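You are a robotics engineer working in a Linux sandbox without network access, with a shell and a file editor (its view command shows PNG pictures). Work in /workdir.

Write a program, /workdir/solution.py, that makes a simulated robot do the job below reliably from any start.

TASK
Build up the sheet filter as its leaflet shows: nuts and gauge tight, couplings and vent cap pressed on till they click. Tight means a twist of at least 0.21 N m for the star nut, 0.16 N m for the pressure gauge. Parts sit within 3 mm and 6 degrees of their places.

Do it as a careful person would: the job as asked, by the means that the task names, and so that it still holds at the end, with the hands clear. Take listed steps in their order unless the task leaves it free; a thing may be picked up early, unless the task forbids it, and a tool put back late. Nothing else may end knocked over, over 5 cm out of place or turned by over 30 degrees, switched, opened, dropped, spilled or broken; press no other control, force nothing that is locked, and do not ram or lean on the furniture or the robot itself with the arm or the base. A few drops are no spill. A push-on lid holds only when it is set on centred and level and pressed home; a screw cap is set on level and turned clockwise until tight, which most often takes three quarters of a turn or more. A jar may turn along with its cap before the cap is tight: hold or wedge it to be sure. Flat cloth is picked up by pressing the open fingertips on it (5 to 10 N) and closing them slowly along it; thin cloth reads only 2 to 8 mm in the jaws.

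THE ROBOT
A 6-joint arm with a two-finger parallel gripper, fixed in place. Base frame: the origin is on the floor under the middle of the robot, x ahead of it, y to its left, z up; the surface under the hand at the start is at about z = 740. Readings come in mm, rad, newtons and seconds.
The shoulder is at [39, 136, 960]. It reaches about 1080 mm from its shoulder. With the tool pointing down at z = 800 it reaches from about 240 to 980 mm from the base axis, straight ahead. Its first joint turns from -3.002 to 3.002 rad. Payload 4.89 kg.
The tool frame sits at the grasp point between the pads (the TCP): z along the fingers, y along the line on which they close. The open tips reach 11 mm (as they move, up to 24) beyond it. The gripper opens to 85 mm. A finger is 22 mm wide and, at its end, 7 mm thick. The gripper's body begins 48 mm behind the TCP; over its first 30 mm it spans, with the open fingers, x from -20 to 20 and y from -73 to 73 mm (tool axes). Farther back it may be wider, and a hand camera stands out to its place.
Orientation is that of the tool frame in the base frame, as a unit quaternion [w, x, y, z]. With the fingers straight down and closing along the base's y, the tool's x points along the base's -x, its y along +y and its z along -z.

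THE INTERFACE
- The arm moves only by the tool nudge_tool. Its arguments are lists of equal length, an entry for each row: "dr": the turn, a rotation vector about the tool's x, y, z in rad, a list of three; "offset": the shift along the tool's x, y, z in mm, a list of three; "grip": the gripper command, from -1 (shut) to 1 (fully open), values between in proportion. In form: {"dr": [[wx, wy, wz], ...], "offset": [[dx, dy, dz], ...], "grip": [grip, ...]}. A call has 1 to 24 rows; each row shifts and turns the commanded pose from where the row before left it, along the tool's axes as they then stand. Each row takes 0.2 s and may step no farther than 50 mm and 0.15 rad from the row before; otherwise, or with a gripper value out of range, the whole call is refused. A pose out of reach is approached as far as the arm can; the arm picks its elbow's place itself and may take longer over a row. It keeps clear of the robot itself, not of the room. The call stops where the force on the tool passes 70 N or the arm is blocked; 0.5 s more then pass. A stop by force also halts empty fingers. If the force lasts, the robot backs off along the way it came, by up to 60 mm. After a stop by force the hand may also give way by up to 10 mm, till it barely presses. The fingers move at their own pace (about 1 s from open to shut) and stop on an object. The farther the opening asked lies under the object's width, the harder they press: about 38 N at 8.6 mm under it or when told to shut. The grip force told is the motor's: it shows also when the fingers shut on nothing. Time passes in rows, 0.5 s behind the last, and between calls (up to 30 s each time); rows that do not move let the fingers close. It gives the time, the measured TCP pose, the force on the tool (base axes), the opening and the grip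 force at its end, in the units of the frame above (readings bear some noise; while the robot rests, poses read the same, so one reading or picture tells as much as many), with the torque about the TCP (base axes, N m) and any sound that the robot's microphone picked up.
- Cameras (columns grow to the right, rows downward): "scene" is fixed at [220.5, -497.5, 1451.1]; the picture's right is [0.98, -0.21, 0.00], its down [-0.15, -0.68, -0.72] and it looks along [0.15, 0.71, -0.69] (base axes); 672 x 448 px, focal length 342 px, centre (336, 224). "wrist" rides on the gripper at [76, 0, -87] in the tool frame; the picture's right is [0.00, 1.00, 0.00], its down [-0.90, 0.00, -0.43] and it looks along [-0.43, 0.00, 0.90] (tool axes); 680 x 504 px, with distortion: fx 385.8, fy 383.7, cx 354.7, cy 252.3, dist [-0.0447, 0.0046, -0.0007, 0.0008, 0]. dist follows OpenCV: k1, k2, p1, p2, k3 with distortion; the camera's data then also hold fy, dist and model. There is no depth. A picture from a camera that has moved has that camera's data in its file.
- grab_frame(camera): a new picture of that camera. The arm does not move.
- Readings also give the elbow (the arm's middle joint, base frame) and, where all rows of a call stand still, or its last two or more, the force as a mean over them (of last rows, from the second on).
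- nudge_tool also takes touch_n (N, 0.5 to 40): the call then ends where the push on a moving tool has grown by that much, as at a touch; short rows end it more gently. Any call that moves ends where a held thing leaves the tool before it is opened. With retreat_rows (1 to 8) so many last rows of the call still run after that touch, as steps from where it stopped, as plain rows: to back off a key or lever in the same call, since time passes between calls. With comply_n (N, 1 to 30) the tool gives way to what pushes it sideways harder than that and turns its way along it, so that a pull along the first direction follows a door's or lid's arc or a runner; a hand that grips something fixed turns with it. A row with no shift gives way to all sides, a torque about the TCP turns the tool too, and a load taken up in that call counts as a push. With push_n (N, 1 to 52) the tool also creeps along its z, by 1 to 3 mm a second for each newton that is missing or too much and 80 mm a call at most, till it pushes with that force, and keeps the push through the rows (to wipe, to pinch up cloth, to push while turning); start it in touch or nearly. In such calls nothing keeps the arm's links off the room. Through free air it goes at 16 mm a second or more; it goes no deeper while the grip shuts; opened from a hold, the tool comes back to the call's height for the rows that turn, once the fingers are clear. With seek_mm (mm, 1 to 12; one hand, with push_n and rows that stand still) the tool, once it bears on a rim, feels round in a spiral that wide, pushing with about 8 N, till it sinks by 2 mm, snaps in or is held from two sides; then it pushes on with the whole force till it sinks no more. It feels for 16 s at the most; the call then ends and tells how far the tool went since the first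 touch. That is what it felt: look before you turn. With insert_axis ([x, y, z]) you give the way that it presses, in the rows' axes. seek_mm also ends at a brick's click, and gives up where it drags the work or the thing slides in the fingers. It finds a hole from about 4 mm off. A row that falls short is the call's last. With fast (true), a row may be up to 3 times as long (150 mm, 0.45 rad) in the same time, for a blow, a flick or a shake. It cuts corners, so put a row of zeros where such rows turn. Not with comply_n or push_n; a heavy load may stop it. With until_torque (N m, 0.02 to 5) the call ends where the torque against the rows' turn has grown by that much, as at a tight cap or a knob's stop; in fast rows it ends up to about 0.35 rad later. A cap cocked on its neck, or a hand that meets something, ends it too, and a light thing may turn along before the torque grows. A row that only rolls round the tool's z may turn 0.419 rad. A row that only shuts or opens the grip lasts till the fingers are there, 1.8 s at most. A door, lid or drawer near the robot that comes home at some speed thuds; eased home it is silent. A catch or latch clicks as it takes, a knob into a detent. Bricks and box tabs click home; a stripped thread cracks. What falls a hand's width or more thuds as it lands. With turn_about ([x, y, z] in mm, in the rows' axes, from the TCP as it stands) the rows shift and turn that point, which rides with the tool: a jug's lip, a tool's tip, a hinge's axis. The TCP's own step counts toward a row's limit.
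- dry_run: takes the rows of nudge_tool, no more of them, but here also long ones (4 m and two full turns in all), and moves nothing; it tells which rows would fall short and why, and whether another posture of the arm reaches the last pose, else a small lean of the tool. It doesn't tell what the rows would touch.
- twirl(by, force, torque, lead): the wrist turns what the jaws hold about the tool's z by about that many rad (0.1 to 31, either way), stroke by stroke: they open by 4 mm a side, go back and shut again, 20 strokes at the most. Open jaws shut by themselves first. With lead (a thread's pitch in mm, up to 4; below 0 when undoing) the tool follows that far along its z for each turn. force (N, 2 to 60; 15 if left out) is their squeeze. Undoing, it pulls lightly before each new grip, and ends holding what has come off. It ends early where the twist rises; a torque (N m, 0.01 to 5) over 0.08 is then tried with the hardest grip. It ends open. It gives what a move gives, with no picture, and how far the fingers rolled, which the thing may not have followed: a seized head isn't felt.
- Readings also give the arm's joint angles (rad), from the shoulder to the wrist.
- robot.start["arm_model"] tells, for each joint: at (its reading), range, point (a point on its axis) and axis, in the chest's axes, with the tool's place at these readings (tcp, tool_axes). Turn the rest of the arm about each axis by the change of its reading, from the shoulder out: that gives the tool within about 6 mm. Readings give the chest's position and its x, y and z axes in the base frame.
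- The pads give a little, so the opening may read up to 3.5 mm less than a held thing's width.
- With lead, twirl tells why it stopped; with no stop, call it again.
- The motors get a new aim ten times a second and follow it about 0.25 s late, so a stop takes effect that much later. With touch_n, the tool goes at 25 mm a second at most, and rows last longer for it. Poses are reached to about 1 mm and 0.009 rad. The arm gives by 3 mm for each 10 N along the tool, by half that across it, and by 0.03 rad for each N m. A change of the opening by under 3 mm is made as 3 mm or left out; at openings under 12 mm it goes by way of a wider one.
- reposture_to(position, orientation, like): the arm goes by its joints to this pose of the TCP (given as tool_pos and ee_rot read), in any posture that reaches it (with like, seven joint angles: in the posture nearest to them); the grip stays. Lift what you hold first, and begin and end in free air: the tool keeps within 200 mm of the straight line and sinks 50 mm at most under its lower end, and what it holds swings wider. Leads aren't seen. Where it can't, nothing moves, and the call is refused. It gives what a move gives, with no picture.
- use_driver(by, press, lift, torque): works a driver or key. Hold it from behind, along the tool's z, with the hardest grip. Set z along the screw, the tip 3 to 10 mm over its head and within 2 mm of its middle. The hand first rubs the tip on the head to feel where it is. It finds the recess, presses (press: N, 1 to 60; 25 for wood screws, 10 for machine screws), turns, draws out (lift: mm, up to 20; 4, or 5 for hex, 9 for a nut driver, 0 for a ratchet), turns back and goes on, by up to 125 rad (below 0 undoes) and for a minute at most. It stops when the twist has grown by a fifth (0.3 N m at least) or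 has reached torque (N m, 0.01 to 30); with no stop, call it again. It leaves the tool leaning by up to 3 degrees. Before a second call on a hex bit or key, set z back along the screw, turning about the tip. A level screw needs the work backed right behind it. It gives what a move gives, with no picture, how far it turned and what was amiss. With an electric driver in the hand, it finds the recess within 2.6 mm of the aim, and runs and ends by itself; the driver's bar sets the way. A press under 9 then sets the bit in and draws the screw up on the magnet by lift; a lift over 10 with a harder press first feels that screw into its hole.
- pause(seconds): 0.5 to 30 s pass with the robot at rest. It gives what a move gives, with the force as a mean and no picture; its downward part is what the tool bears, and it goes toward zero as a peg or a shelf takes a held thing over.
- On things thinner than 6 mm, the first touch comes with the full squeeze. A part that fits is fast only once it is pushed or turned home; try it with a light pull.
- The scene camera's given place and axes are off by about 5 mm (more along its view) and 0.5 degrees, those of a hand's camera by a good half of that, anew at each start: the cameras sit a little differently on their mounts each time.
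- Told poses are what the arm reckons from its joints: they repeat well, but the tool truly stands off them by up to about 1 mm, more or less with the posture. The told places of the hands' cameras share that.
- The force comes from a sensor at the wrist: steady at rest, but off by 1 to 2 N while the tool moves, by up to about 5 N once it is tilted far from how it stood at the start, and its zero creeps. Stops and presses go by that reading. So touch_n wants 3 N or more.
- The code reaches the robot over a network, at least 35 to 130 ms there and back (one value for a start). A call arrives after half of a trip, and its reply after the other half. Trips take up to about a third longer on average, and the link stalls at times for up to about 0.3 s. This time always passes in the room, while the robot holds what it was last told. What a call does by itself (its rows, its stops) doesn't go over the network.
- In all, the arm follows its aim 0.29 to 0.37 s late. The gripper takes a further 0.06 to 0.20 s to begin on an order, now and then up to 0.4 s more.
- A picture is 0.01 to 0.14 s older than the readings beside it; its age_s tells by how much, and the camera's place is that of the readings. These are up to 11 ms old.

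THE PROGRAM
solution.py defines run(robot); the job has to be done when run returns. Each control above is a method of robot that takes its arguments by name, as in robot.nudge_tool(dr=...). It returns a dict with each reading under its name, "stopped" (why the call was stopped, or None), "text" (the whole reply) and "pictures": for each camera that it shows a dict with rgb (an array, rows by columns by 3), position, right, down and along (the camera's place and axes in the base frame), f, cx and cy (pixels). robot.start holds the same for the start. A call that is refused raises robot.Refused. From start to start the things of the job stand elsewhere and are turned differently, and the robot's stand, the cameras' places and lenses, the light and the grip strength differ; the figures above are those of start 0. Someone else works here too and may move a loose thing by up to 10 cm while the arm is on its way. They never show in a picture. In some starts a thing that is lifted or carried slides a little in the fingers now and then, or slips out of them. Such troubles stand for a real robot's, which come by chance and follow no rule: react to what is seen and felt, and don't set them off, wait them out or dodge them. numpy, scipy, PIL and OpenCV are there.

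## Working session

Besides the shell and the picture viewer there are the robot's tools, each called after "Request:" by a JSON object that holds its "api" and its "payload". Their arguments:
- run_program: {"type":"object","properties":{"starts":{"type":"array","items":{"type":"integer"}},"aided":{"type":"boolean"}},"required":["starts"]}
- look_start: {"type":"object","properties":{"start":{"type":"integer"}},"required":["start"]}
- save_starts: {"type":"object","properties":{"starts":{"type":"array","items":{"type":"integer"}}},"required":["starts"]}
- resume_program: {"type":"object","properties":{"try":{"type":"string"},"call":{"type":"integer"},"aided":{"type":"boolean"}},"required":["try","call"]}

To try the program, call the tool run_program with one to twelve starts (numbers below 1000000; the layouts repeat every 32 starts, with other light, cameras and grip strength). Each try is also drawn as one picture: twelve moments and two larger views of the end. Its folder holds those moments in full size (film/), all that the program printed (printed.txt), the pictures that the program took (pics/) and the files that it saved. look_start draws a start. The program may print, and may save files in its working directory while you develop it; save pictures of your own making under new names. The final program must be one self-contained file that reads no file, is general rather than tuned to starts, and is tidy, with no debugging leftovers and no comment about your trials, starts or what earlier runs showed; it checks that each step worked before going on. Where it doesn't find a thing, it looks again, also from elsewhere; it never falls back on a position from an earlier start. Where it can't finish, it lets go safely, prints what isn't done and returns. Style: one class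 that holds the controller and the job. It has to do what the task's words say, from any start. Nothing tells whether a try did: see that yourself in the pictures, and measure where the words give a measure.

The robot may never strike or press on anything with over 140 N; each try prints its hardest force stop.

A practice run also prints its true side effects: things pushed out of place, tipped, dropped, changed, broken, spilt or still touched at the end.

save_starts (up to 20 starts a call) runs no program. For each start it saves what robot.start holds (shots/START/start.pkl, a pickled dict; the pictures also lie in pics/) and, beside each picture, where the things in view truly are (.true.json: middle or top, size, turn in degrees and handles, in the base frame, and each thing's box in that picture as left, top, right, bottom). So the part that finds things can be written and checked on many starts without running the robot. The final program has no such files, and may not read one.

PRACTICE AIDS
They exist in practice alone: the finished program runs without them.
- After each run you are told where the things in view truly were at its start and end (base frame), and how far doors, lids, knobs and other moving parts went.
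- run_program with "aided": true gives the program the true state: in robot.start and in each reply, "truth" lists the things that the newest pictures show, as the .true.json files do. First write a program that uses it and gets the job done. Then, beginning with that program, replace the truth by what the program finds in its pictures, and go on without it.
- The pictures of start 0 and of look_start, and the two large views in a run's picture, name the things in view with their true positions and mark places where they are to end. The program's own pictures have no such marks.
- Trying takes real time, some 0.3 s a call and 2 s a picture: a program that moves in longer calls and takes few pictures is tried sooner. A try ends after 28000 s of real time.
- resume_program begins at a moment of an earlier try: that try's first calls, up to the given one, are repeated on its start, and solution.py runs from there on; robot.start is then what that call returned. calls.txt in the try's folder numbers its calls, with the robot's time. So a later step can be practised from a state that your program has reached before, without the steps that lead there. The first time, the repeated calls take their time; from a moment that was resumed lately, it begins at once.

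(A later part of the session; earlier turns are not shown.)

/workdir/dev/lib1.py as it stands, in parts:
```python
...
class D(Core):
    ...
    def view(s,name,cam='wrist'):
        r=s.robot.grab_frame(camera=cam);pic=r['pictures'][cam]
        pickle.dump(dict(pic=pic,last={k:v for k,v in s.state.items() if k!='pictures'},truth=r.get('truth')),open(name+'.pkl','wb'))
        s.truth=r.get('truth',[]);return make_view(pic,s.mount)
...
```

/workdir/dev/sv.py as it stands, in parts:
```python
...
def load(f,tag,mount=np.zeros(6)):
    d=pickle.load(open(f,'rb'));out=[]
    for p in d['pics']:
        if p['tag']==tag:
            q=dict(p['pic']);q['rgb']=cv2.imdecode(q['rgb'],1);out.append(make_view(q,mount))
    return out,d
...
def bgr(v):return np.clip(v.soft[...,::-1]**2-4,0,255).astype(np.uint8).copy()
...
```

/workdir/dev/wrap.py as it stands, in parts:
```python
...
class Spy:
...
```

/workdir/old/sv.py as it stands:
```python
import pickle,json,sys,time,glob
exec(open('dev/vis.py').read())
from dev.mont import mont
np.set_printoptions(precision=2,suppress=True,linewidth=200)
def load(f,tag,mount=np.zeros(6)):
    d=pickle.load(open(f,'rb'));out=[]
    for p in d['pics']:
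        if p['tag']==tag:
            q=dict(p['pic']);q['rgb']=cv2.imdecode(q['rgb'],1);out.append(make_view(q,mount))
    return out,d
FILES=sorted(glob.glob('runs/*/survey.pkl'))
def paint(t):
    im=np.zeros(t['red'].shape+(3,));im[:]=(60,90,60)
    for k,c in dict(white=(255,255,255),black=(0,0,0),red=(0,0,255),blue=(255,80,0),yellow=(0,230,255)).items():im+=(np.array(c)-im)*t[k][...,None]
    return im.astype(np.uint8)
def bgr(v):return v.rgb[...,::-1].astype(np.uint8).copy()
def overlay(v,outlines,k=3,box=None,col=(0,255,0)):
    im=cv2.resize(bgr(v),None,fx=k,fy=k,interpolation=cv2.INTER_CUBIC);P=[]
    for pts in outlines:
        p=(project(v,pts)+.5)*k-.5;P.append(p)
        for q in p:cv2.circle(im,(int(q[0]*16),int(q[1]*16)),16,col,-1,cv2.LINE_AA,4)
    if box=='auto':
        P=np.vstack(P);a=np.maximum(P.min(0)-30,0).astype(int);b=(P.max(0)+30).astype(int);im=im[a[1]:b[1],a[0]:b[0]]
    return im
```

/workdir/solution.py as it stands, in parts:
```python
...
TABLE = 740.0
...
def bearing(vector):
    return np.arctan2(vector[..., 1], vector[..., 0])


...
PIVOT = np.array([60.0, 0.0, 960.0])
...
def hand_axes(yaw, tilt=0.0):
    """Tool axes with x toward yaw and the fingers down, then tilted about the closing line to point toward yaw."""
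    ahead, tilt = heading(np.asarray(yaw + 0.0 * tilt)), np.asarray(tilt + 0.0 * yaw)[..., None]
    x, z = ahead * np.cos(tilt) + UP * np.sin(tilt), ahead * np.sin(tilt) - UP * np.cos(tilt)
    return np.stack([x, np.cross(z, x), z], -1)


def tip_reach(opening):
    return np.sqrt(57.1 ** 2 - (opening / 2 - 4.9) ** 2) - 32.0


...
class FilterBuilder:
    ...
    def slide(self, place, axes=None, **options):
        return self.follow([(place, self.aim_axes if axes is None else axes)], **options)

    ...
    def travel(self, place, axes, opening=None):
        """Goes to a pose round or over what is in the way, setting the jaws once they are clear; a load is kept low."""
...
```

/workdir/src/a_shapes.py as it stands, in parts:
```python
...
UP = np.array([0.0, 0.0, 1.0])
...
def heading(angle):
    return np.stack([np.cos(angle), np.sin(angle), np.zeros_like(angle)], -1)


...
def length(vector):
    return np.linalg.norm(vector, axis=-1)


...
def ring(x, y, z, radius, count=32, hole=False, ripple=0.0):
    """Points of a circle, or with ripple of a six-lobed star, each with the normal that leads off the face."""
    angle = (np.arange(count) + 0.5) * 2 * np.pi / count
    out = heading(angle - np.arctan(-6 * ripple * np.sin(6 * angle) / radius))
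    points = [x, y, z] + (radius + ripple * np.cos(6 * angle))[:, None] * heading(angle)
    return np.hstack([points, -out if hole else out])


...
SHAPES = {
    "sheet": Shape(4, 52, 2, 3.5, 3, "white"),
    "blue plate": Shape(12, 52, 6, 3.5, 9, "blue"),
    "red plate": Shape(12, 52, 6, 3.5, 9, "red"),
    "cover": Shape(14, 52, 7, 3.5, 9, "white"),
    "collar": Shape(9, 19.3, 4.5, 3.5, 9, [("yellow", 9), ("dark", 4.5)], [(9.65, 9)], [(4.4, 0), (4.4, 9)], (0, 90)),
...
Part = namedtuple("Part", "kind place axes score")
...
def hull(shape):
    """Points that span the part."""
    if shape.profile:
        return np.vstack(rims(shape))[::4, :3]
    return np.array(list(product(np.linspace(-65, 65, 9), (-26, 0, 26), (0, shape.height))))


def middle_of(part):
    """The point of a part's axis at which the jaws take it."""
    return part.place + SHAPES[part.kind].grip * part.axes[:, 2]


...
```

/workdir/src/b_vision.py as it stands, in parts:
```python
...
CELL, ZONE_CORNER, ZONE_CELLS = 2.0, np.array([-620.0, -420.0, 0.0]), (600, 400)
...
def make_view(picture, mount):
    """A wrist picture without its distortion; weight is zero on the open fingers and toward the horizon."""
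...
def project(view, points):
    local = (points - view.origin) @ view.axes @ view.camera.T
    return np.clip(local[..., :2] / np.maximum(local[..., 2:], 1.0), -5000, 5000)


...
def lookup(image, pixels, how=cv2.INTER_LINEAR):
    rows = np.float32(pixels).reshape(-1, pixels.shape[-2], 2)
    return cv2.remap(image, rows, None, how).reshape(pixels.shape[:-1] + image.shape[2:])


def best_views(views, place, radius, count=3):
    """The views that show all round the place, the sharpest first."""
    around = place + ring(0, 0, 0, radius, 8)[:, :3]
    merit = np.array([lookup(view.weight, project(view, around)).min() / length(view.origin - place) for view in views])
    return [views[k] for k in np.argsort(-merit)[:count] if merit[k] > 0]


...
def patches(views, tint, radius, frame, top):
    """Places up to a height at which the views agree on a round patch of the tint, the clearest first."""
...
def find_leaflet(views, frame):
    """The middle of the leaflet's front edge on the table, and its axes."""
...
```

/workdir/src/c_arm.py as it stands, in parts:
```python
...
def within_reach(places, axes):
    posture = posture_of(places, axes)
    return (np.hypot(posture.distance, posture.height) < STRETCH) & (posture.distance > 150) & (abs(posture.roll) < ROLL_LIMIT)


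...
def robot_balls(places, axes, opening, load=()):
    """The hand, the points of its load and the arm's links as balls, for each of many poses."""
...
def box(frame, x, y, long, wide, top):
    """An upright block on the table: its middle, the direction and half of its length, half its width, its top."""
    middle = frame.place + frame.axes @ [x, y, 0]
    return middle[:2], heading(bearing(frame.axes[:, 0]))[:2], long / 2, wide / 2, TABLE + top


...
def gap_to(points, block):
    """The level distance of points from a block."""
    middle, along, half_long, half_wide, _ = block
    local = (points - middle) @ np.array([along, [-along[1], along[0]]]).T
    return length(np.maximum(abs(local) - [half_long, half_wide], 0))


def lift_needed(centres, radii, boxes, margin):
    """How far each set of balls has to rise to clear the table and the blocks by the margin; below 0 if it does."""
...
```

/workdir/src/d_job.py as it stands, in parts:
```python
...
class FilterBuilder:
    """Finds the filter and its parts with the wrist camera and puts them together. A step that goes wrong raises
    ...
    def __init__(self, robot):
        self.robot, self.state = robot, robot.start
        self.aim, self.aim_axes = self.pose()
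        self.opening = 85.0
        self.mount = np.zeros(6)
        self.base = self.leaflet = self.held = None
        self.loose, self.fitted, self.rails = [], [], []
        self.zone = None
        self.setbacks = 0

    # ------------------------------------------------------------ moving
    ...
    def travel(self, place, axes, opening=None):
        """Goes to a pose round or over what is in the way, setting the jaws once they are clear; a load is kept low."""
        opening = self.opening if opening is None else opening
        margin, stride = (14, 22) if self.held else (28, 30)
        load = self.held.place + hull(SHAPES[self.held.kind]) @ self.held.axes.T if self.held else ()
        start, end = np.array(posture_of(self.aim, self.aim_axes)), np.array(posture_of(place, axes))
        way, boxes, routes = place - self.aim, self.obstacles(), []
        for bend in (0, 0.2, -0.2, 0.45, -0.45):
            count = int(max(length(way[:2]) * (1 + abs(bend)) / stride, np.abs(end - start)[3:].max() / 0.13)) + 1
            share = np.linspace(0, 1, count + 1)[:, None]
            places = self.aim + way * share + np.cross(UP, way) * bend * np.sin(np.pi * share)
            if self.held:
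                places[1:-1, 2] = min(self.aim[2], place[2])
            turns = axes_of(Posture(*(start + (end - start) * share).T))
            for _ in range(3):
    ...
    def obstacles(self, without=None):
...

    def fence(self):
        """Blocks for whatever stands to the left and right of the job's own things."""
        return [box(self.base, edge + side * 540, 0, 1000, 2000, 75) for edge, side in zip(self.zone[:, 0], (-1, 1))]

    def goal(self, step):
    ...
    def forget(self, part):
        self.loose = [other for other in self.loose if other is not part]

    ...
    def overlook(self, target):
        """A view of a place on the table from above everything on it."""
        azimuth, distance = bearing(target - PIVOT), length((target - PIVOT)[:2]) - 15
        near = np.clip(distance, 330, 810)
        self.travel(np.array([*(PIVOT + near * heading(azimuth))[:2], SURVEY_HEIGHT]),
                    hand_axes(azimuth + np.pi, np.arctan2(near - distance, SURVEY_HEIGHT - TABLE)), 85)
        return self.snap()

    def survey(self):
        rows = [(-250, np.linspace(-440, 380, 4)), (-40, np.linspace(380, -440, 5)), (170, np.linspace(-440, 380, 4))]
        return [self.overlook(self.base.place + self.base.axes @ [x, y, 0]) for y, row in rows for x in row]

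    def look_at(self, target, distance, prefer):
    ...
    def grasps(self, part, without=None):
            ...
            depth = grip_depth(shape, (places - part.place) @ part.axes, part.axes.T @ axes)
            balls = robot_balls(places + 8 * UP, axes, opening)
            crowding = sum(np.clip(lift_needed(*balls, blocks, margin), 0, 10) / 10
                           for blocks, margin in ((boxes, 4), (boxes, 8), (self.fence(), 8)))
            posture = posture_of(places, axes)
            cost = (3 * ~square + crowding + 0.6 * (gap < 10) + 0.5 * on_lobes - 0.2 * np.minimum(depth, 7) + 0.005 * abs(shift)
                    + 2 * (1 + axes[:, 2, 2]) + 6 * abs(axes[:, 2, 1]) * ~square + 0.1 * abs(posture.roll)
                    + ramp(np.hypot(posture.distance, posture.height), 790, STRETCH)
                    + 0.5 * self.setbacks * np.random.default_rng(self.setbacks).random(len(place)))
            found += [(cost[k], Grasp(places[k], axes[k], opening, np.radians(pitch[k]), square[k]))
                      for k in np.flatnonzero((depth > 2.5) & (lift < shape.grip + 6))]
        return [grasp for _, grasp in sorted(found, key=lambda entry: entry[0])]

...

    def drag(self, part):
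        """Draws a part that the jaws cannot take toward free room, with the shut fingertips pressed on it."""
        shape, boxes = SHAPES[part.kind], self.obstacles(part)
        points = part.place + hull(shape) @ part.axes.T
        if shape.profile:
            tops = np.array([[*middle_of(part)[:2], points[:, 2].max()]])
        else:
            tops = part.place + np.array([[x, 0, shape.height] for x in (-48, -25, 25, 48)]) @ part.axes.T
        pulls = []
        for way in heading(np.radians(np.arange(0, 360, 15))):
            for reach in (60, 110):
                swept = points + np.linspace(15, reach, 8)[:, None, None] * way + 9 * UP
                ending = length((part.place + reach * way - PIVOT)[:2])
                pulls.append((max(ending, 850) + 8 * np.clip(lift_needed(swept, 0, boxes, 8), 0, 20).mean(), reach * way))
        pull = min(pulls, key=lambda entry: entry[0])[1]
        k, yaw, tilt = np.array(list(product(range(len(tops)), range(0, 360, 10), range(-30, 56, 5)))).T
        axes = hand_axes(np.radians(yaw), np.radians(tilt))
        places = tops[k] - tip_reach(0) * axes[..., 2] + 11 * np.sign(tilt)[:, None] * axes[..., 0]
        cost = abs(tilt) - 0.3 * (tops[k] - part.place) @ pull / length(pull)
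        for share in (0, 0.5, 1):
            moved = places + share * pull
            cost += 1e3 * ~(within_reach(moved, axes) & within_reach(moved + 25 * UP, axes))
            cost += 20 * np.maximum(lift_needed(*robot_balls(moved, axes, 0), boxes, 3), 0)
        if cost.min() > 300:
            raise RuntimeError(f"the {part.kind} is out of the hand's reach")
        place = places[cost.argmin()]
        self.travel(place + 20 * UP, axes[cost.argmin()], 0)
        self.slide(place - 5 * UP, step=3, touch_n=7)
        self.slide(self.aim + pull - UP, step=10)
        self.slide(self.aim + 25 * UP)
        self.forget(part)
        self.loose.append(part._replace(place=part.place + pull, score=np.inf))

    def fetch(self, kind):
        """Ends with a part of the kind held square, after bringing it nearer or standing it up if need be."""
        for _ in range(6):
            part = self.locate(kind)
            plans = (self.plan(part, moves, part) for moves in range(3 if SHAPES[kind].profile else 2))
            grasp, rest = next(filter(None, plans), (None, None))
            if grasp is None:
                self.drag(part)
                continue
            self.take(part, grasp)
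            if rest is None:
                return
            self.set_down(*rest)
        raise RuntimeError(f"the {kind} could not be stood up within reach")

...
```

View /workdir/runs/022_start0/film.png

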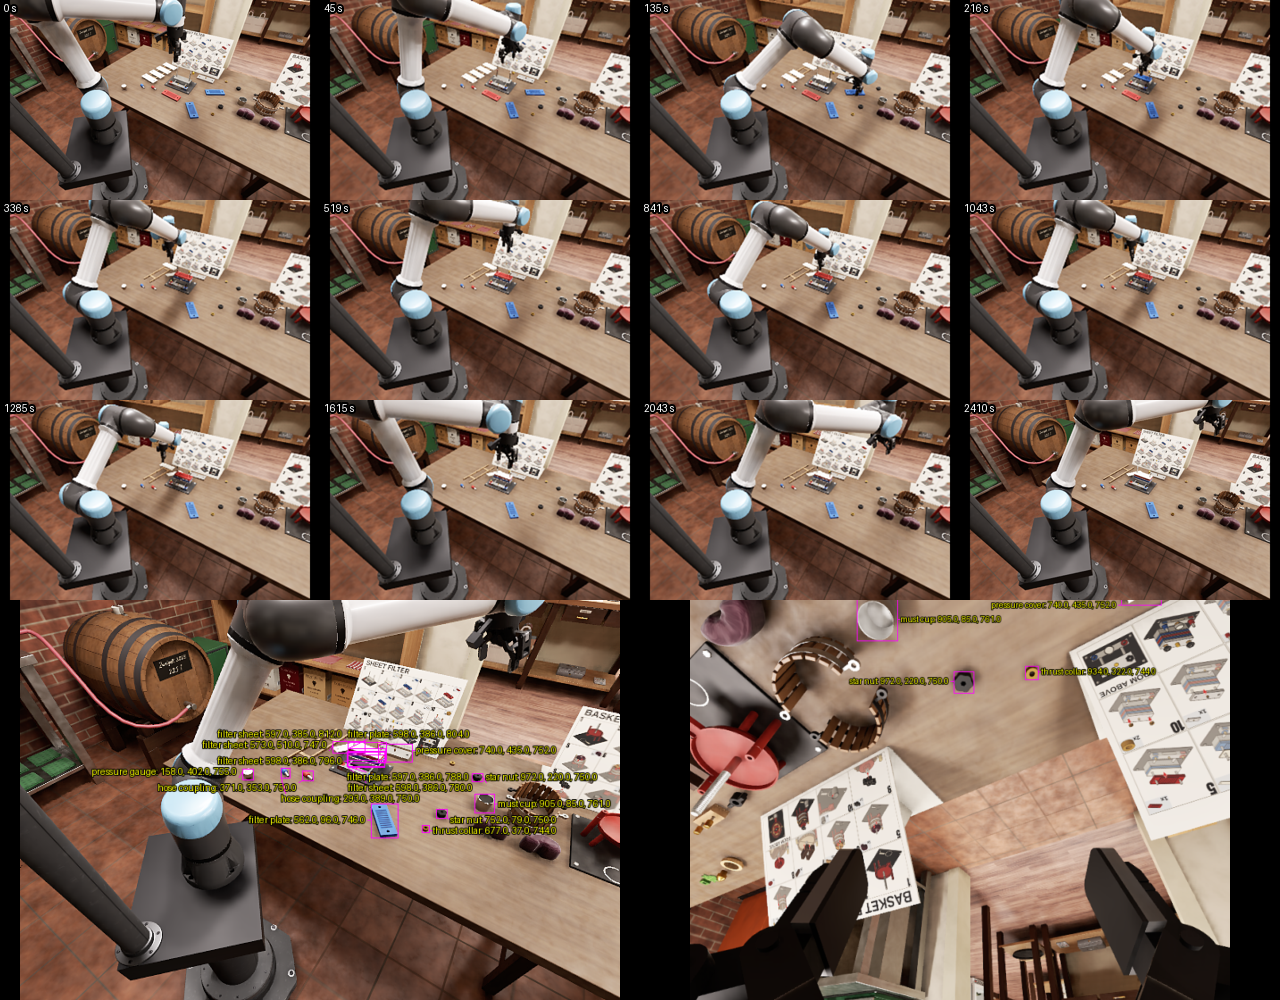

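```bash
cd /workdir && sed -n 3,20p runs/022_start0/printed.txt | cut -c1-200; grep -n "#63 \|70 N" runs/022_start0/printed.txt | cut -c1-300; ls runs/022_start0 runs/022_start0/pics | head -40; sed -n 60,66p runs/022_start0/calls.txt | cut -c1-400; ls -la --time-style=full-iso runs/020_start*/printed.txt runs/019*/printed.txt runs/021*/printed.txt; cat runs/022_start0/pics/$(ls runs/022_start0/pics | sed -n 5p)
```

```text
  take_stock() #38-38 pic18-18 t=62 cpu=32.2 ->  <leaflet [740.8 514.4 740. ] z[  0   0 100] yaw-45 s0.78>
    <sheet [493.3 570.1 750.7] z[  0   0 100] yaw-55 s0.98>
    <sheet [425.6 523.9 750.7] z[  0   0 100] yaw-56 s0.96>
    <sheet [357.8 477.7 750.7] z[  0   0 100] yaw-56 s0.94>
    <sheet [560.9 616.4 750.9] z[  0   0 100] yaw-56 s0.91>
    <blue plate [786.1 222.8 740. ] z[  0   0 100] yaw-13 s1.00>
    <red plate [472.7 257.  740. ] z[  0   0 100] yaw130 s1.00>
    <collar [677.2  37.  740. ] z[  0   0 100] yaw30 s0.75>
    <collar [934.8 322.9 740. ] z[  0   0 100] yaw30 s0.67>
    <nut [973.6 219.4 740. ] z[  0   0 100] yaw30 s0.64>
    <nut [752.3  78.2 740. ] z[  0   0 100] yaw50 s0.63>
    <gauge [158.8 402.6 740. ] z[  0   0 100] yaw30 s0.78>
    <vent cap [725.3 480.6 740. ] z[  0   0 100] yaw30 s0.77>
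    <blue coupling [285.5 410.1 750.3] z[ 34 -94   0] yaw20 s0.54>
    <red coupling [360.7 372.4 750.3] z[ 50 -87   0] yaw30 s0.52>
  inspect(<sheet [493.3 570.1 750.7] z[  0   0 100] yaw-55 s0.98> 120 M) #38-42 pic18-20 t=99 cpu=2.0 -> <sheet [493.  570.2 751.6] z[  0   0 100] yaw-56 s0.98> 
      #45 nudge_tool {'touch_n': 6} p=[493.1 570.3 771.4] F=[0.6 0.1 0.5] w=65.2 gf=0.1  
  take(<sheet [493.  570.2 751.6] z[  0   0 100] yaw-56 s0.98> <G [493.  570.2 771.2] z[   0    0 -100] o65 p0 sq1>) #42-46 pic20-20 t=107 cpu=0.1 ->  w=52.0
29:      #63 nudge_tool {} p=[737.  402.5 784.6] F=[ 0.8  0.6 -0.4] w=52.0 gf=0.1 stopped in row 14: the force on the tool passed its limit at 70 N (the 
200:      #577 nudge_tool {} p=[631.  515.8 769.3] F=[0.5 0.1 1.1] w=0.0 gf=29.7 stopped in row 4: the force on the tool passed its limit at 70 N (the  
runs/022_start0:
cal.pkl
calls.txt
film
film.png
pics
printed.txt
solution.py

runs/022_start0/pics:
000_scene.json
000_scene.png
000_wrist.json
000_wrist.png
004_wrist.json
004_wrist.png
006_wrist.json
006_wrist.png
009_wrist.json
009_wrist.png
011_wrist.json
011_wrist.png
014_wrist.json
014_wrist.png
016_wrist.json
016_wrist.png
019_wrist.json
019_wrist.png
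021_wrist.json
021_wrist.png
024_wrist.json
024_wrist.png
026_wrist.json
026_wrist.png
029_wrist.json
029_wrist.png
031_wrist.json
031_wrist.png
034_wrist.json
034_wrist.png
60 133.3 s nudge_tool
61 135.0 s nudge_tool
62 137.2 s nudge_tool
63 140.5 s nudge_tool
64 141.6 s nudge_tool
65 142.5 s nudge_tool
66 143.8 s nudge_tool
-rw-r--r-- 1 agent agent  49 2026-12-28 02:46:45.949542973 +0000 runs/019_start1/printed.txt
-rw-r--r-- 1 agent agent  49 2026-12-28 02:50:28.518924320 +0000 runs/020_start0/printed.txt
-rw-r--r-- 1 agent agent  49 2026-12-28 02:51:13.475962306 +0000 runs/020_start11/printed.txt
-rw-r--r-- 1 agent agent   8 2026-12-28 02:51:55.673529741 +0000 runs/020_start16/printed.txt
-rw-r--r-- 1 agent agent  49 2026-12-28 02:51:17.553531369 +0000 runs/020_start19/printed.txt
-rw-r--r-- 1 agent agent  49 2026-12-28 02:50:32.838974624 +0000 runs/020_start20/printed.txt
-rw-r--r-- 1 agent agent  49 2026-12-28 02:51:10.773531659 +0000 runs/020_start21/printed.txt
-rw-r--r-- 1 agent agent  49 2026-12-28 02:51:19.369531292 +0000 runs/020_start22/printed.txt
-rw-r--r-- 1 agent agent  49 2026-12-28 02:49:50.082079451 +0000 runs/020_start26/printed.txt
-rw-r--r-- 1 agent agent  51 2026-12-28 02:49:53.100315278 +0000 runs/020_start29/printed.txt
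-rw-r--r-- 1 agent agent   8 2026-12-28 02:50:45.281532748 +0000 runs/020_start3/printed.txt
-rw-r--r-- 1 agent agent  49 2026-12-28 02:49:52.072924441 +0000 runs/020_start4/printed.txt
-rw-r--r-- 1 agent agent   8 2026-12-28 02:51:23.049531135 +0000 runs/020_start7/printed.txt
-rw-r--r-- 1 agent agent 196 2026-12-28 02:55:54.163360755 +0000 runs/021_start0/printed.txt
{"position": [98.4, 428.0, 1162.3], "right": [-0.9959, 0.0913, -0.0029], "down": [0.0813, 0.9, 0.4282], "along": [0.0417, 0.4262, -0.9037], "f": 385.8, "cx": 354.7, "cy": 252.3, "fy": 383.7, "dist": [-0.0447, 0.0046, -0.0007, 0.0008, 0], "model": "radial", "age_s": 0.02}
```

```bash
cd /workdir && cat >> dev/sv.py <<'EOF'
def picfiles(run):return sorted(glob.glob(f'runs/{run}/pics/*_wrist.json'),key=lambda f:int(os.path.basename(f).split('_')[0]))[1:]
def pic(f,mount=np.zeros(6)):
    q=json.load(open(f));q['rgb']=cv2.imread(f[:-4]+'png')[...,::-1].copy();return make_view(q,mount)
def runviews(run,a,b):
    c=pickle.load(open(f'runs/{run}/cal.pkl','rb'))
    return [pic(f,c['mount']) for f in picfiles(run)[a:b]],Part(*c['base']),c
class R:
    start=dict(ee_rot=[0,0,1,0],tool_pos=[445,194,1079]);Refused=KeyError
def topview(V,base,h=0):
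    tot=0;W=0
    for v in V:
        plane=np.column_stack([CELL*base.axes[:,:2],base.place+base.axes@ZONE_CORNER+h*UP-v.origin])
        tot=tot+cv2.warpPerspective(np.dstack([bgr(v)*v.weight[...,None],v.weight]).astype(np.float32),v.camera@v.axes.T@plane,ZONE_CELLS,flags=cv2.WARP_INVERSE_MAP+1)
    return (tot[...,:3]/(tot[...,3:]+1e-6)).astype(np.uint8)[::-1],tot[::-1,:,3]
EOF
cat > dev/t.py <<'EOF'
from dev.sv import *
V,base,c=runviews('022_start0',0,13)
im,w=topview(V,base,12)
cv2.imwrite('dev/o.png',np.vstack([cv2.resize(im,None,fx=1.6,fy=1.6),cv2.resize(cv2.applyColorMap(np.uint8(np.clip(w*50,0,255)),2),None,fx=1.6,fy=1.6)]))
b=FilterBuilder(R());b.base=base;b.leaflet=find_leaflet(V,base)
H=patches(V,'dark',4.5,base,40)
for name,c,yaw in(('cover',[789,383,754],136),('blue',[562,96,752],84)):
    for s in(1,-1):
        p=np.array(c)+s*52*heading(np.radians(yaw));k=length(H-p).argmin();print(name,p,H[k],k,len(H),lift_needed(H[k][None,None],0,b.obstacles(),0),len(best_views(V,np.array(c),45)))
EOF
export OMP_NUM_THREADS=1 OPENBLAS_NUM_THREADS=1; python -m dev.t
```

```text
cover [751.59 419.12 754.  ] [753.55 419.63 752.  ] 4 182 [-12.] 1
cover [826.41 346.88 754.  ] [828.51 347.51 752.  ] 5 182 [-12.] 1
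blue [567.44 147.72 752.  ] [568.31 149.5  752.  ] 2 182 [-12.] 1
blue [556.56  44.28 752.  ] [557.01  44.84 752.  ] 0 182 [-12.] 1
```

View /workdir/dev/o.png

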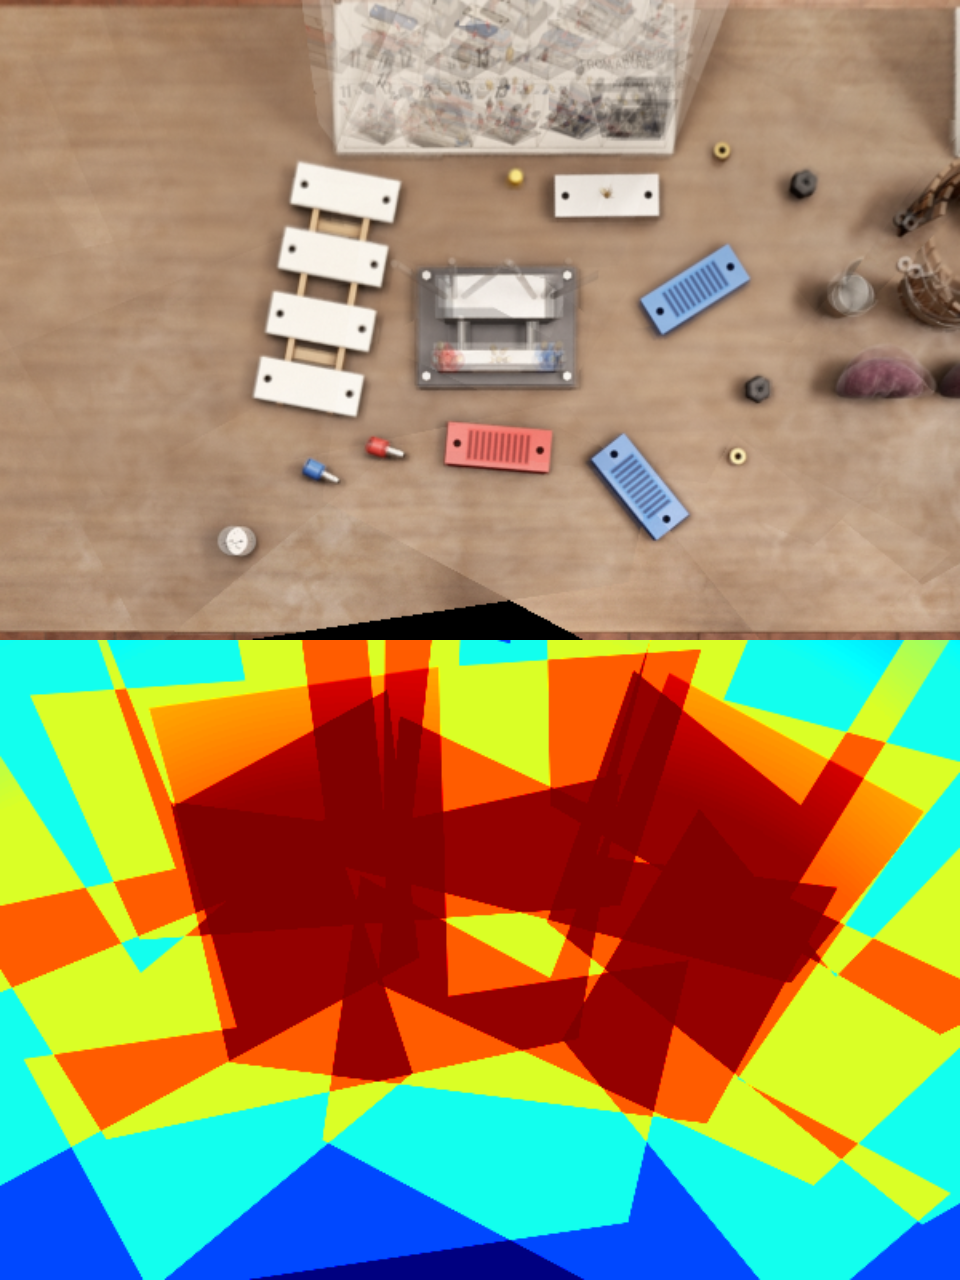

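```bash
cd /workdir && cat > dev/x1.py <<'EOF'
def run(robot):
    b = FilterBuilder(Spy(robot))
    def go(p, ax):
        b.slide(np.array([*b.aim[:2], 960.])); b.opening = 0
        b.travel(np.array([*p[:2], 960.]) - 60*ax[:,2]*[1,1,0], ax, 0); b.slide(p + 25*UP)
    def top(c, h, pull, tilt, n=7):
        c = np.array(c, float); az = bearing(c - PIVOT)
        ax = hand_axes(az + np.pi, -np.radians(tilt))
        p = np.array([*c, TABLE + h]) - tip_reach(0)*ax[:,2] - 11*np.sign(tilt)*ax[:,0]
        go(p, ax); b.slide(p - 5*UP, step=3, touch_n=n)
        b.slide(b.aim + np.array([*pull, -1.])*0.5, step=6); print('F', b.state['contact_force'])
        b.slide(b.aim + np.array([*pull, 0.])*0.5, step=6); print('F', b.state['contact_force']); b.slide(b.aim + 25*UP)
    def hook(c, pull, tilt):
        c = np.array(c, float); az = bearing(-np.array(pull))
        ax = hand_axes(az + np.pi, -np.radians(tilt))
        p = np.array([*c, TABLE + 1.5]) - tip_reach(0)*ax[:,2] - 11*np.sign(tilt)*ax[:,0]
        go(p, ax); b.slide(p, step=3, touch_n=5)
        b.slide(b.aim + np.array([*pull, 0.]), step=6, touch_n=20); print('F', b.state['contact_force']); b.slide(b.aim + 25*UP)
    top([472,257], 12, [-30,-30], 0)
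    top([785,223], 12, [-40,0], 45)
    top([789+18,383-17], 14, [20,-20], 0)
    top([357,477], 16, [-10,-7], 0)
    hook([562+42,96], [-60,0], 45)
    top([972,220], 20, [-40,0], 45)
    hook([677+25,37], [-50,0], 45)
    hook([752+30,79], [-50,0], 45)
EOF
cat src/[a-z]_*.py dev/wrap.py dev/x1.py > solution.py
```

```text
(no output)
```

Request:
{"api": "run_program", "payload": {"starts": [0], "aided": true}}

```text
start 0: the program crashed; ended at 0 s after 0 calls; force stops 0; side effects: none; picture: runs/023_start0/film.png
truly, at the start (base frame, mm): filter sheet middle [357.0, 477.0, 754.0], turned -56.0 degrees; filter plate middle [562.0, 96.0, 746.0], turned 84.0 degrees; filter sheet middle [425.0, 523.0, 754.0], turned -56.0 degrees; filter plate middle [472.0, 257.0, 746.0], turned -50.0 degrees; filter sheet middle [493.0, 570.0, 754.0], turned -56.0 degrees; filter plate middle [785.0, 223.0, 746.0], turned -13.0 degrees; filter sheet middle [560.0, 616.0, 754.0], turned -56.0 degrees; pressure cover middle [789.0, 383.0, 752.0], turned 136.0 degrees; thrust collar middle [934.0, 322.0, 744.0], turned -93.0 degrees; thrust collar middle [677.0, 37.0, 744.0], turned 88.0 degrees; star nut middle [752.0, 79.0, 750.0], turned 137.0 degrees; star nut middle [972.0, 220.0, 750.0], turned -116.0 degrees; pressure gauge middle [158.0, 402.0, 755.0], turned -73.0 degrees; hose coupling middle [371.0, 353.0, 750.0], turned -63.0 degrees; hose coupling middle [293.0, 389.0, 750.0], turned -71.0 degrees
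truly, at the end (base frame, mm): filter sheet middle [357.0, 477.0, 754.0], turned -56.0 degrees; filter plate middle [562.0, 96.0, 746.0], turned 84.0 degrees; filter sheet middle [425.0, 523.0, 754.0], turned -56.0 degrees; filter plate middle [472.0, 257.0, 746.0], turned -50.0 degrees; filter sheet middle [493.0, 570.0, 754.0], turned -56.0 degrees; filter plate middle [785.0, 223.0, 746.0], turned -13.0 degrees; filter sheet middle [560.0, 616.0, 754.0], turned -56.0 degrees; pressure cover middle [789.0, 383.0, 752.0], turned 136.0 degrees; thrust collar middle [934.0, 322.0, 744.0], turned -93.0 degrees; thrust collar middle [677.0, 37.0, 744.0], turned 88.0 degrees; star nut middle [752.0, 79.0, 750.0], turned 137.0 degrees; star nut middle [972.0, 220.0, 750.0], turned -116.0 degrees; pressure gauge middle [158.0, 402.0, 755.0], turned -73.0 degrees; hose coupling middle [371.0, 353.0, 750.0], turned -63.0 degrees; hose coupling middle [293.0, 389.0, 750.0], turned -71.0 degrees
Traceback (most recent call last):
  File "solution.py", line 1234, in run
    top([472,257], 12, [-30,-30], 0)
    ~~~^^^^^^^^^^^^^^^^^^^^^^^^^^^^^
  File "solution.py", line 1222, in top
    c = np.array(c, float); az = bearing(c - PIVOT)
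                                         ~~^~~~~~~
ValueError: operands could not be broadcast together with shapes (2,) (3,)
```

```bash
cd /workdir && sed -i 's/az = bearing(c - PIVOT)/az = bearing(c - PIVOT[:2])/' dev/x1.py && cat src/[a-z]_*.py dev/wrap.py dev/x1.py > solution.py
```

```text
(no output)
```

Request:
{"api": "run_program", "payload": {"starts": [0], "aided": true}}

```text
start 0: the program ran to its end; ended at 103 s after 53 calls; force stops 0; side effects: none; picture: runs/024_start0/film.png
truly, at the start (base frame, mm): filter sheet middle [357.0, 477.0, 754.0], turned -56.0 degrees; filter plate middle [562.0, 96.0, 746.0], turned 84.0 degrees; filter sheet middle [425.0, 523.0, 754.0], turned -56.0 degrees; filter plate middle [472.0, 257.0, 746.0], turned -50.0 degrees; filter sheet middle [493.0, 570.0, 754.0], turned -56.0 degrees; filter plate middle [785.0, 223.0, 746.0], turned -13.0 degrees; filter sheet middle [560.0, 616.0, 754.0], turned -56.0 degrees; pressure cover middle [789.0, 383.0, 752.0], turned 136.0 degrees; thrust collar middle [934.0, 322.0, 744.0], turned -93.0 degrees; thrust collar middle [677.0, 37.0, 744.0], turned 88.0 degrees; star nut middle [752.0, 79.0, 750.0], turned 137.0 degrees; star nut middle [972.0, 220.0, 750.0], turned -116.0 degrees; pressure gauge middle [158.0, 402.0, 755.0], turned -73.0 degrees; hose coupling middle [371.0, 353.0, 750.0], turned -63.0 degrees; hose coupling middle [293.0, 389.0, 750.0], turned -71.0 degrees
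truly, at the end (base frame, mm): filter sheet middle [347.0, 471.0, 754.0], turned -56.0 degrees; filter sheet middle [425.0, 523.0, 754.0], turned -56.0 degrees; filter plate middle [462.0, 247.0, 746.0], turned -48.0 degrees; filter sheet middle [493.0, 570.0, 754.0], turned -56.0 degrees; filter plate middle [748.0, 222.0, 746.0], turned -13.0 degrees; pressure cover middle [809.0, 364.0, 752.0], turned 136.0 degrees; thrust collar middle [934.0, 322.0, 744.0], turned -93.0 degrees; thrust collar middle [636.0, 36.0, 744.0], turned 87.0 degrees; star nut middle [700.0, 77.0, 750.0], turned 150.0 degrees; star nut middle [933.0, 220.0, 750.0], turned -116.0 degrees; pressure gauge middle [158.0, 402.0, 755.0], turned -73.0 degrees; hose coupling middle [371.0, 353.0, 750.0], turned -63.0 degrees; hose coupling middle [293.0, 389.0, 750.0], turned -71.0 degrees; mash bag middle [863.0, -14.0, 766.0], turned -45.0 degrees; must cup middle [905.0, 85.0, 761.0], turned -45.0 degrees; silver-hooped basket half middle [1000.0, -11.0, 776.0], turned 135.0 degrees
      #4 nudge_tool {'touch_n': 7} p=[471.8 257.  775.8] F=[0.5 0.  0.4] w=0.0 gf=24.7 stopped in row 11: the force on the tool changed by as much as was ask 
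F [0.7, 0.9, 1.8]
F [0.3, 0.2, -0.2]
      #11 nudge_tool {'touch_n': 7} p=[775.1 219.9 776.4] F=[ 0.2 -0.2  0.6] w=0.0 gf=24.9 stopped in row 10: the force on the tool changed by as much as was ask 
F [2.0, -0.6, 2.6]
F [2.1, -0.3, 2.1]
      #18 nudge_tool {'touch_n': 7} p=[807.  366.3 777.8] F=[-1.2 -0.6  5.7] w=0.0 gf=27.3  
F [-1.3, 2.2, 7.8]
F [-2.5, 3.0, 7.1]
      #25 nudge_tool {'touch_n': 7} p=[356.7 477.1 779.9] F=[0.3 0.6 0.4] w=0.0 gf=25.0 stopped in row 11: the force on the tool changed by as much as was ask 
F [1.3, 0.7, 2.4]
F [1.3, 0.9, 2.3]
      #32 nudge_tool {'touch_n': 5} p=[594.1  95.9 767.1] F=[ 0.5 -0.1 -0.1] w=0.0 gf=24.8  
      #33 nudge_tool {'touch_n': 20} p=[534.   96.1 767.4] F=[1.2 0.3 1.7] w=0.0 gf=25.3  
F [1.2, 0.3, 1.7]
      #38 nudge_tool {'touch_n': 7} p=[963.  216.9 784.5] F=[-0.8 -0.1  6.4] w=0.0 gf=24.9  
F [2.5, 0.0, 5.5]
F [2.9, -0.2, 5.9]
      #45 nudge_tool {'touch_n': 5} p=[692.4  37.2 767.6] F=[ 0.5 -0.6  0.3] w=0.0 gf=25.4  
      #46 nudge_tool {'touch_n': 20} p=[642.5  37.2 767.7] F=[ 1.5 -0.2  1. ] w=0.0 gf=24.7  
F [1.5, -0.2, 1.0]
      #51 nudge_tool {'touch_n': 5} p=[773.8  78.4 768. ] F=[1.9 0.3 4. ] w=0.0 gf=24.7  
      #52 nudge_tool {'touch_n': 20} p=[723.   78.6 766.5] F=[1.  0.  0.5] w=0.0 gf=25.0  
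F [1.0, 0.0, 0.5]
```

```bash
cd /workdir && python - <<'EOF'
import re
def sub(f,a,b):
    s=open(f).read();assert s.count(a)==1,(f,a,s.count(a));open(f,'w').write(s.replace(a,b))
V='src/b_vision.py';J='src/d_job.py'
sub(V,'''    """The views that show all round the place, the sharpest first."""
    around = place + ring(0, 0, 0, radius, 8)[:, :3]
    merit = np.array([lookup(view.weight, project(view, around)).min() / length(view.origin - place) for view in views])
    return [views[k] for k in np.argsort(-merit)[:count] if merit[k] > 0]
''','''    """The views that show the place and most of what is round it, the fullest and sharpest first."""
    around = place + ring(0, 0, 0, radius, 12)[:, :3]
    shown = np.array([lookup(view.weight, project(view, around)).mean() for view in views])
    merit = shown ** 3 / [length(view.origin - place) for view in views]
    return [views[k] for k in np.argsort(-merit)[:count] if shown[k] > 0.7]
''')
sub(J,'''        rows = [(-250, np.linspace(-440, 380, 4)), (-40, np.linspace(380, -440, 5)), (170, np.linspace(-440, 380, 4))]
        return [self.overlook(self.base.place + self.base.axes @ [x, y, 0]) for y, row in rows for x in row]
''','''        """Overlapping views of the table round the filter, on arcs about the arm that lie otherwise each time."""
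        views, azimuth = [], bearing(self.base.place - PIVOT)
        further, aside = self.chance.random(2) if self.leaflet else (0.5, 0.5)
        for arc, distance in enumerate(np.arange(200, 1000, 140) + 140 * further):
            swing = (np.arange(-5, 5) + (aside + arc / 2) % 1) * min(330 / distance, 0.8)
            for target in PIVOT + distance * heading(azimuth + swing[::(-1) ** arc]):
                x, y, _ = (target - self.base.place) @ self.base.axes
                if -620 < x < 520 and -440 < y < 350 and abs(bearing(target - PIVOT) - azimuth) < 2:
                    views.append(self.overlook(target))
        return views
''')
sub(J,'''        self.zone = None
        self.setbacks = 0
''','''        self.zone = None
        self.setbacks, self.chance = 0, np.random.default_rng(0)
''')
sub(J,"np.random.default_rng(self.setbacks).random(len(place))","self.chance.random(len(place))")
sub(J,"place - self.aim, self.obstacles(), []","place - self.aim, self.obstacles() + self.fence(22), []")
sub(J,'''    def fence(self):
        """Blocks for whatever stands to the left and right of the job's own things."""
        return [box(self.base, edge + side * 540, 0, 1000, 2000, 75) for edge, side in zip(self.zone[:, 0], (-1, 1))]
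''','''    def fence(self, litter=0):
        """Blocks for whatever stands to the left and right of the job's own things, or lies unseen among them."""
        if self.zone is None:
            return []
        sides = [box(self.base, edge + side * 540, 0, 1000, 2000, 75) for edge, side in zip(self.zone[:, 0], (-1, 1))]
        return sides + [box(self.base, 0, 0, 2000, 2000, litter)] * (litter > 0)
''')
s=open(J).read();a=s.index('    def drag(self, part):');b=s.index('    def fetch(')
s=s[:a]+'''    def drag(self, part):
        """Draws a part that the jaws cannot take toward free room, with the shut fingertips pressed on it."""
        shape, boxes = SHAPES[part.kind], self.obstacles(part)
        points = part.place + hull(shape) @ part.axes.T
        pulls = np.vstack([reach * heading(np.radians(np.arange(0, 360, 15))) for reach in (40, 75, 110)])
        swept = points + np.linspace(0.2, 1, 6)[:, None, None, None] * pulls[:, None] + 7 * UP
        room = np.min([gap_to((part.place + pulls)[:, :2], block) - 0.6 * (block[-1] - TABLE) for block in boxes], 0)
        cost = (np.maximum(length((part.place + pulls - PIVOT)[:, :2]), 830) - np.minimum(room, 50) + 0.1 * length(pulls)
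                + 10 * np.clip(lift_needed(swept, 0, boxes + self.fence(), 6), 0, 12).mean(0)
                + 15 * self.setbacks * self.chance.random(len(pulls)))
        if shape.profile:
            tops = np.array([[*middle_of(part)[:2], points[:, 2].max()]])
        else:
            tops = part.place + np.array([[x, 0, shape.height] for x in (-45, -22, 22, 45)]) @ part.axes.T
        k, yaw, tilt = np.array(list(product(range(len(tops)), range(0, 360, 10), range(-50, 51, 5)))).T
        axes = hand_axes(np.radians(yaw), np.radians(tilt))
        places = tops[k] - tip_reach(0) * axes[..., 2] + 11 * np.sign(tilt)[:, None] * axes[..., 0]
        usable = within_reach(places, axes) & within_reach(places + 30 * UP, axes)
        places, axes = places[usable], axes[usable]
        strain = (abs(tilt) + 0.5 * length(tops[k] - part.place) + 5 * self.setbacks * self.chance.random(len(k)))[usable]
        for pull in pulls[np.argsort(cost)[:12]] if usable.any() else ():
            hindrance = sum(1e3 * ~within_reach(places + share * pull, axes)
                            + 50 * np.maximum(lift_needed(*robot_balls(places + share * pull, axes, 0), boxes, 3), 0)
                            for share in (0, 0.5, 1))
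            best = np.argmin(strain + hindrance)
            if hindrance[best] < 100:
                self.travel(places[best] + 20 * UP, axes[best], 0)
                self.slide(places[best] - 5 * UP, step=3, touch_n=4)
                self.slide(self.aim + pull, step=6, push_n=8, insert_axis=(-self.aim_axes[2]).tolist())
                self.slide(self.aim + 25 * UP)
                self.forget(part)
                self.loose.append(part._replace(place=part.place + 0.7 * pull, score=np.inf))
                return
        raise RuntimeError(f"the {part.kind} is out of the hand's reach")

'''+s[b:]
open(J,'w').write(s)
EOF
cat >> dev/sv.py <<'EOF'
def truth_of(s):
    T=[]
    for cam in('scene','wrist'):
        for t in json.load(open(f'shots/{s}/pics/000_{cam}.true.json'))['things']:
            if not any(t['name']==u['name'] and t['centre']==u['centre'] for u in T):T.append(t)
    return T
EOF
ls dev old; grep -n "def \|pickle" old/*.py | head -40
```

```text
dev:
a.png
b.png
ba.py
c.png
cal.pkl
cal2.pkl
col.py
core.py
e1.py
e_survey.py
lay.png
lib0.py
lib1.py
m_scene0.png
m_scene1.png
m_scene2.png
m_scene3.png
m_wrist0.png
m_wrist1.png
m_wrist2.png
m_wrist3.png
mont.py
o.png
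rect.py
sv.py
t.py
t2.py
t3.py
tab.py
tab2.py
tab3.py
tri.py
vis.py
vw.py
wrap.py
x1.py

old:
ba.py
col.py
core.py
e1.py
e_survey.py
lib0.py
lib1.py
mont.py
rect.py
sv.py
t.py
t2.py
t3.py
tab.py
tab2.py
tab3.py
tri.py
vis.py
vw.py
old/ba.py:5:def circ(p,c,r,win=2.5,n=48):
old/ba.py:30:P={f.split('/')[-1][:-4]:pickle.load(open(f,'rb'))['pic'] for f in sorted(glob.glob('../runs/006_start0/*.pkl'))}
old/ba.py:42:def run(free):
old/ba.py:43:  def res(x):
old/col.py:1:import pickle,json,sys
old/col.py:7:    st=pickle.load(open(f'shots/{s}/start.pkl','rb'));v=make_view(st['pictures']['wrist'],np.zeros(6))
old/core.py:6:def hand_axes(yaw, tilt=0.0):
old/core.py:11:def tip_reach(opening):
old/core.py:15:def posture_of(pivot, place, axes):
old/core.py:28:def pose_of(pivot, posture):
old/core.py:38:def rotvec(axes):
old/core.py:43:    def __init__(self, robot):
old/core.py:51:    def pose(self):
old/core.py:55:    def follow(self, poses, **options):
old/core.py:80:    def slide(self, place, axes=None, step=40.0, **options):
old/core.py:87:    def swing(self, place, axes):
old/core.py:95:    def hold_still(self, rows=1, **options):
old/core.py:98:    def set_jaws(self, opening):
old/e1.py:1:def run(robot):
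old/e_survey.py:1:def run(robot):
old/e_survey.py:3:    def look(tag):
old/e_survey.py:32:    pickle.dump(dict(pics=pics,truth=list(truth.values()),base=(o,A)),open('survey.pkl','wb'))
old/lib0.py:1:import numpy as np, cv2, pickle
old/lib0.py:3:def q2R(q): return Rot.from_quat([q[1],q[2],q[3],q[0]]).as_matrix()
old/lib0.py:4:def R2q(R):
old/lib0.py:6:def down(yaw):
old/lib0.py:10:    def __init__(s,robot):
old/lib0.py:12:    def pose(s): return np.array(s.last['tool_pos'],float),q2R(s.last['ee_rot'])
old/lib0.py:13:    def show(s,tag=''):
old/lib0.py:16:    def rows(s,p,R,step=45,rstep=.13):
old/lib0.py:24:    def go(s,p,R=None,grip=None,step=45,**kw):
old/lib0.py:31:    def snap(s,name,cam='wrist'):
old/lib0.py:34:        pickle.dump(dict(pic=pic,last={k:v for k,v in s.last.items() if k!='pictures'},rep={k:v for k,v in r.items() if k!='pictures'}),open(name+'.pkl','wb'))
old/lib0.py:36:    def lookpose(s,cam,target,up=(0,0,1)):
old/lib0.py:44:def Kof(p): return np.array([[p['f'],0,p['cx']],[0,p.get('fy',p['f']),p['cy']],[0,0,1.]])
old/lib0.py:45:def Cof(p): return np.stack([p['right'],p['down'],p['along']],1)
old/lib0.py:46:def rays(p,uv):
old/lib0.py:50:def onz(p,uv,z):
old/lib0.py:52:def proj(p,X):
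old/lib0.py:59:def G(w): return float(np.clip(w/42.5-1,-1,1))
```

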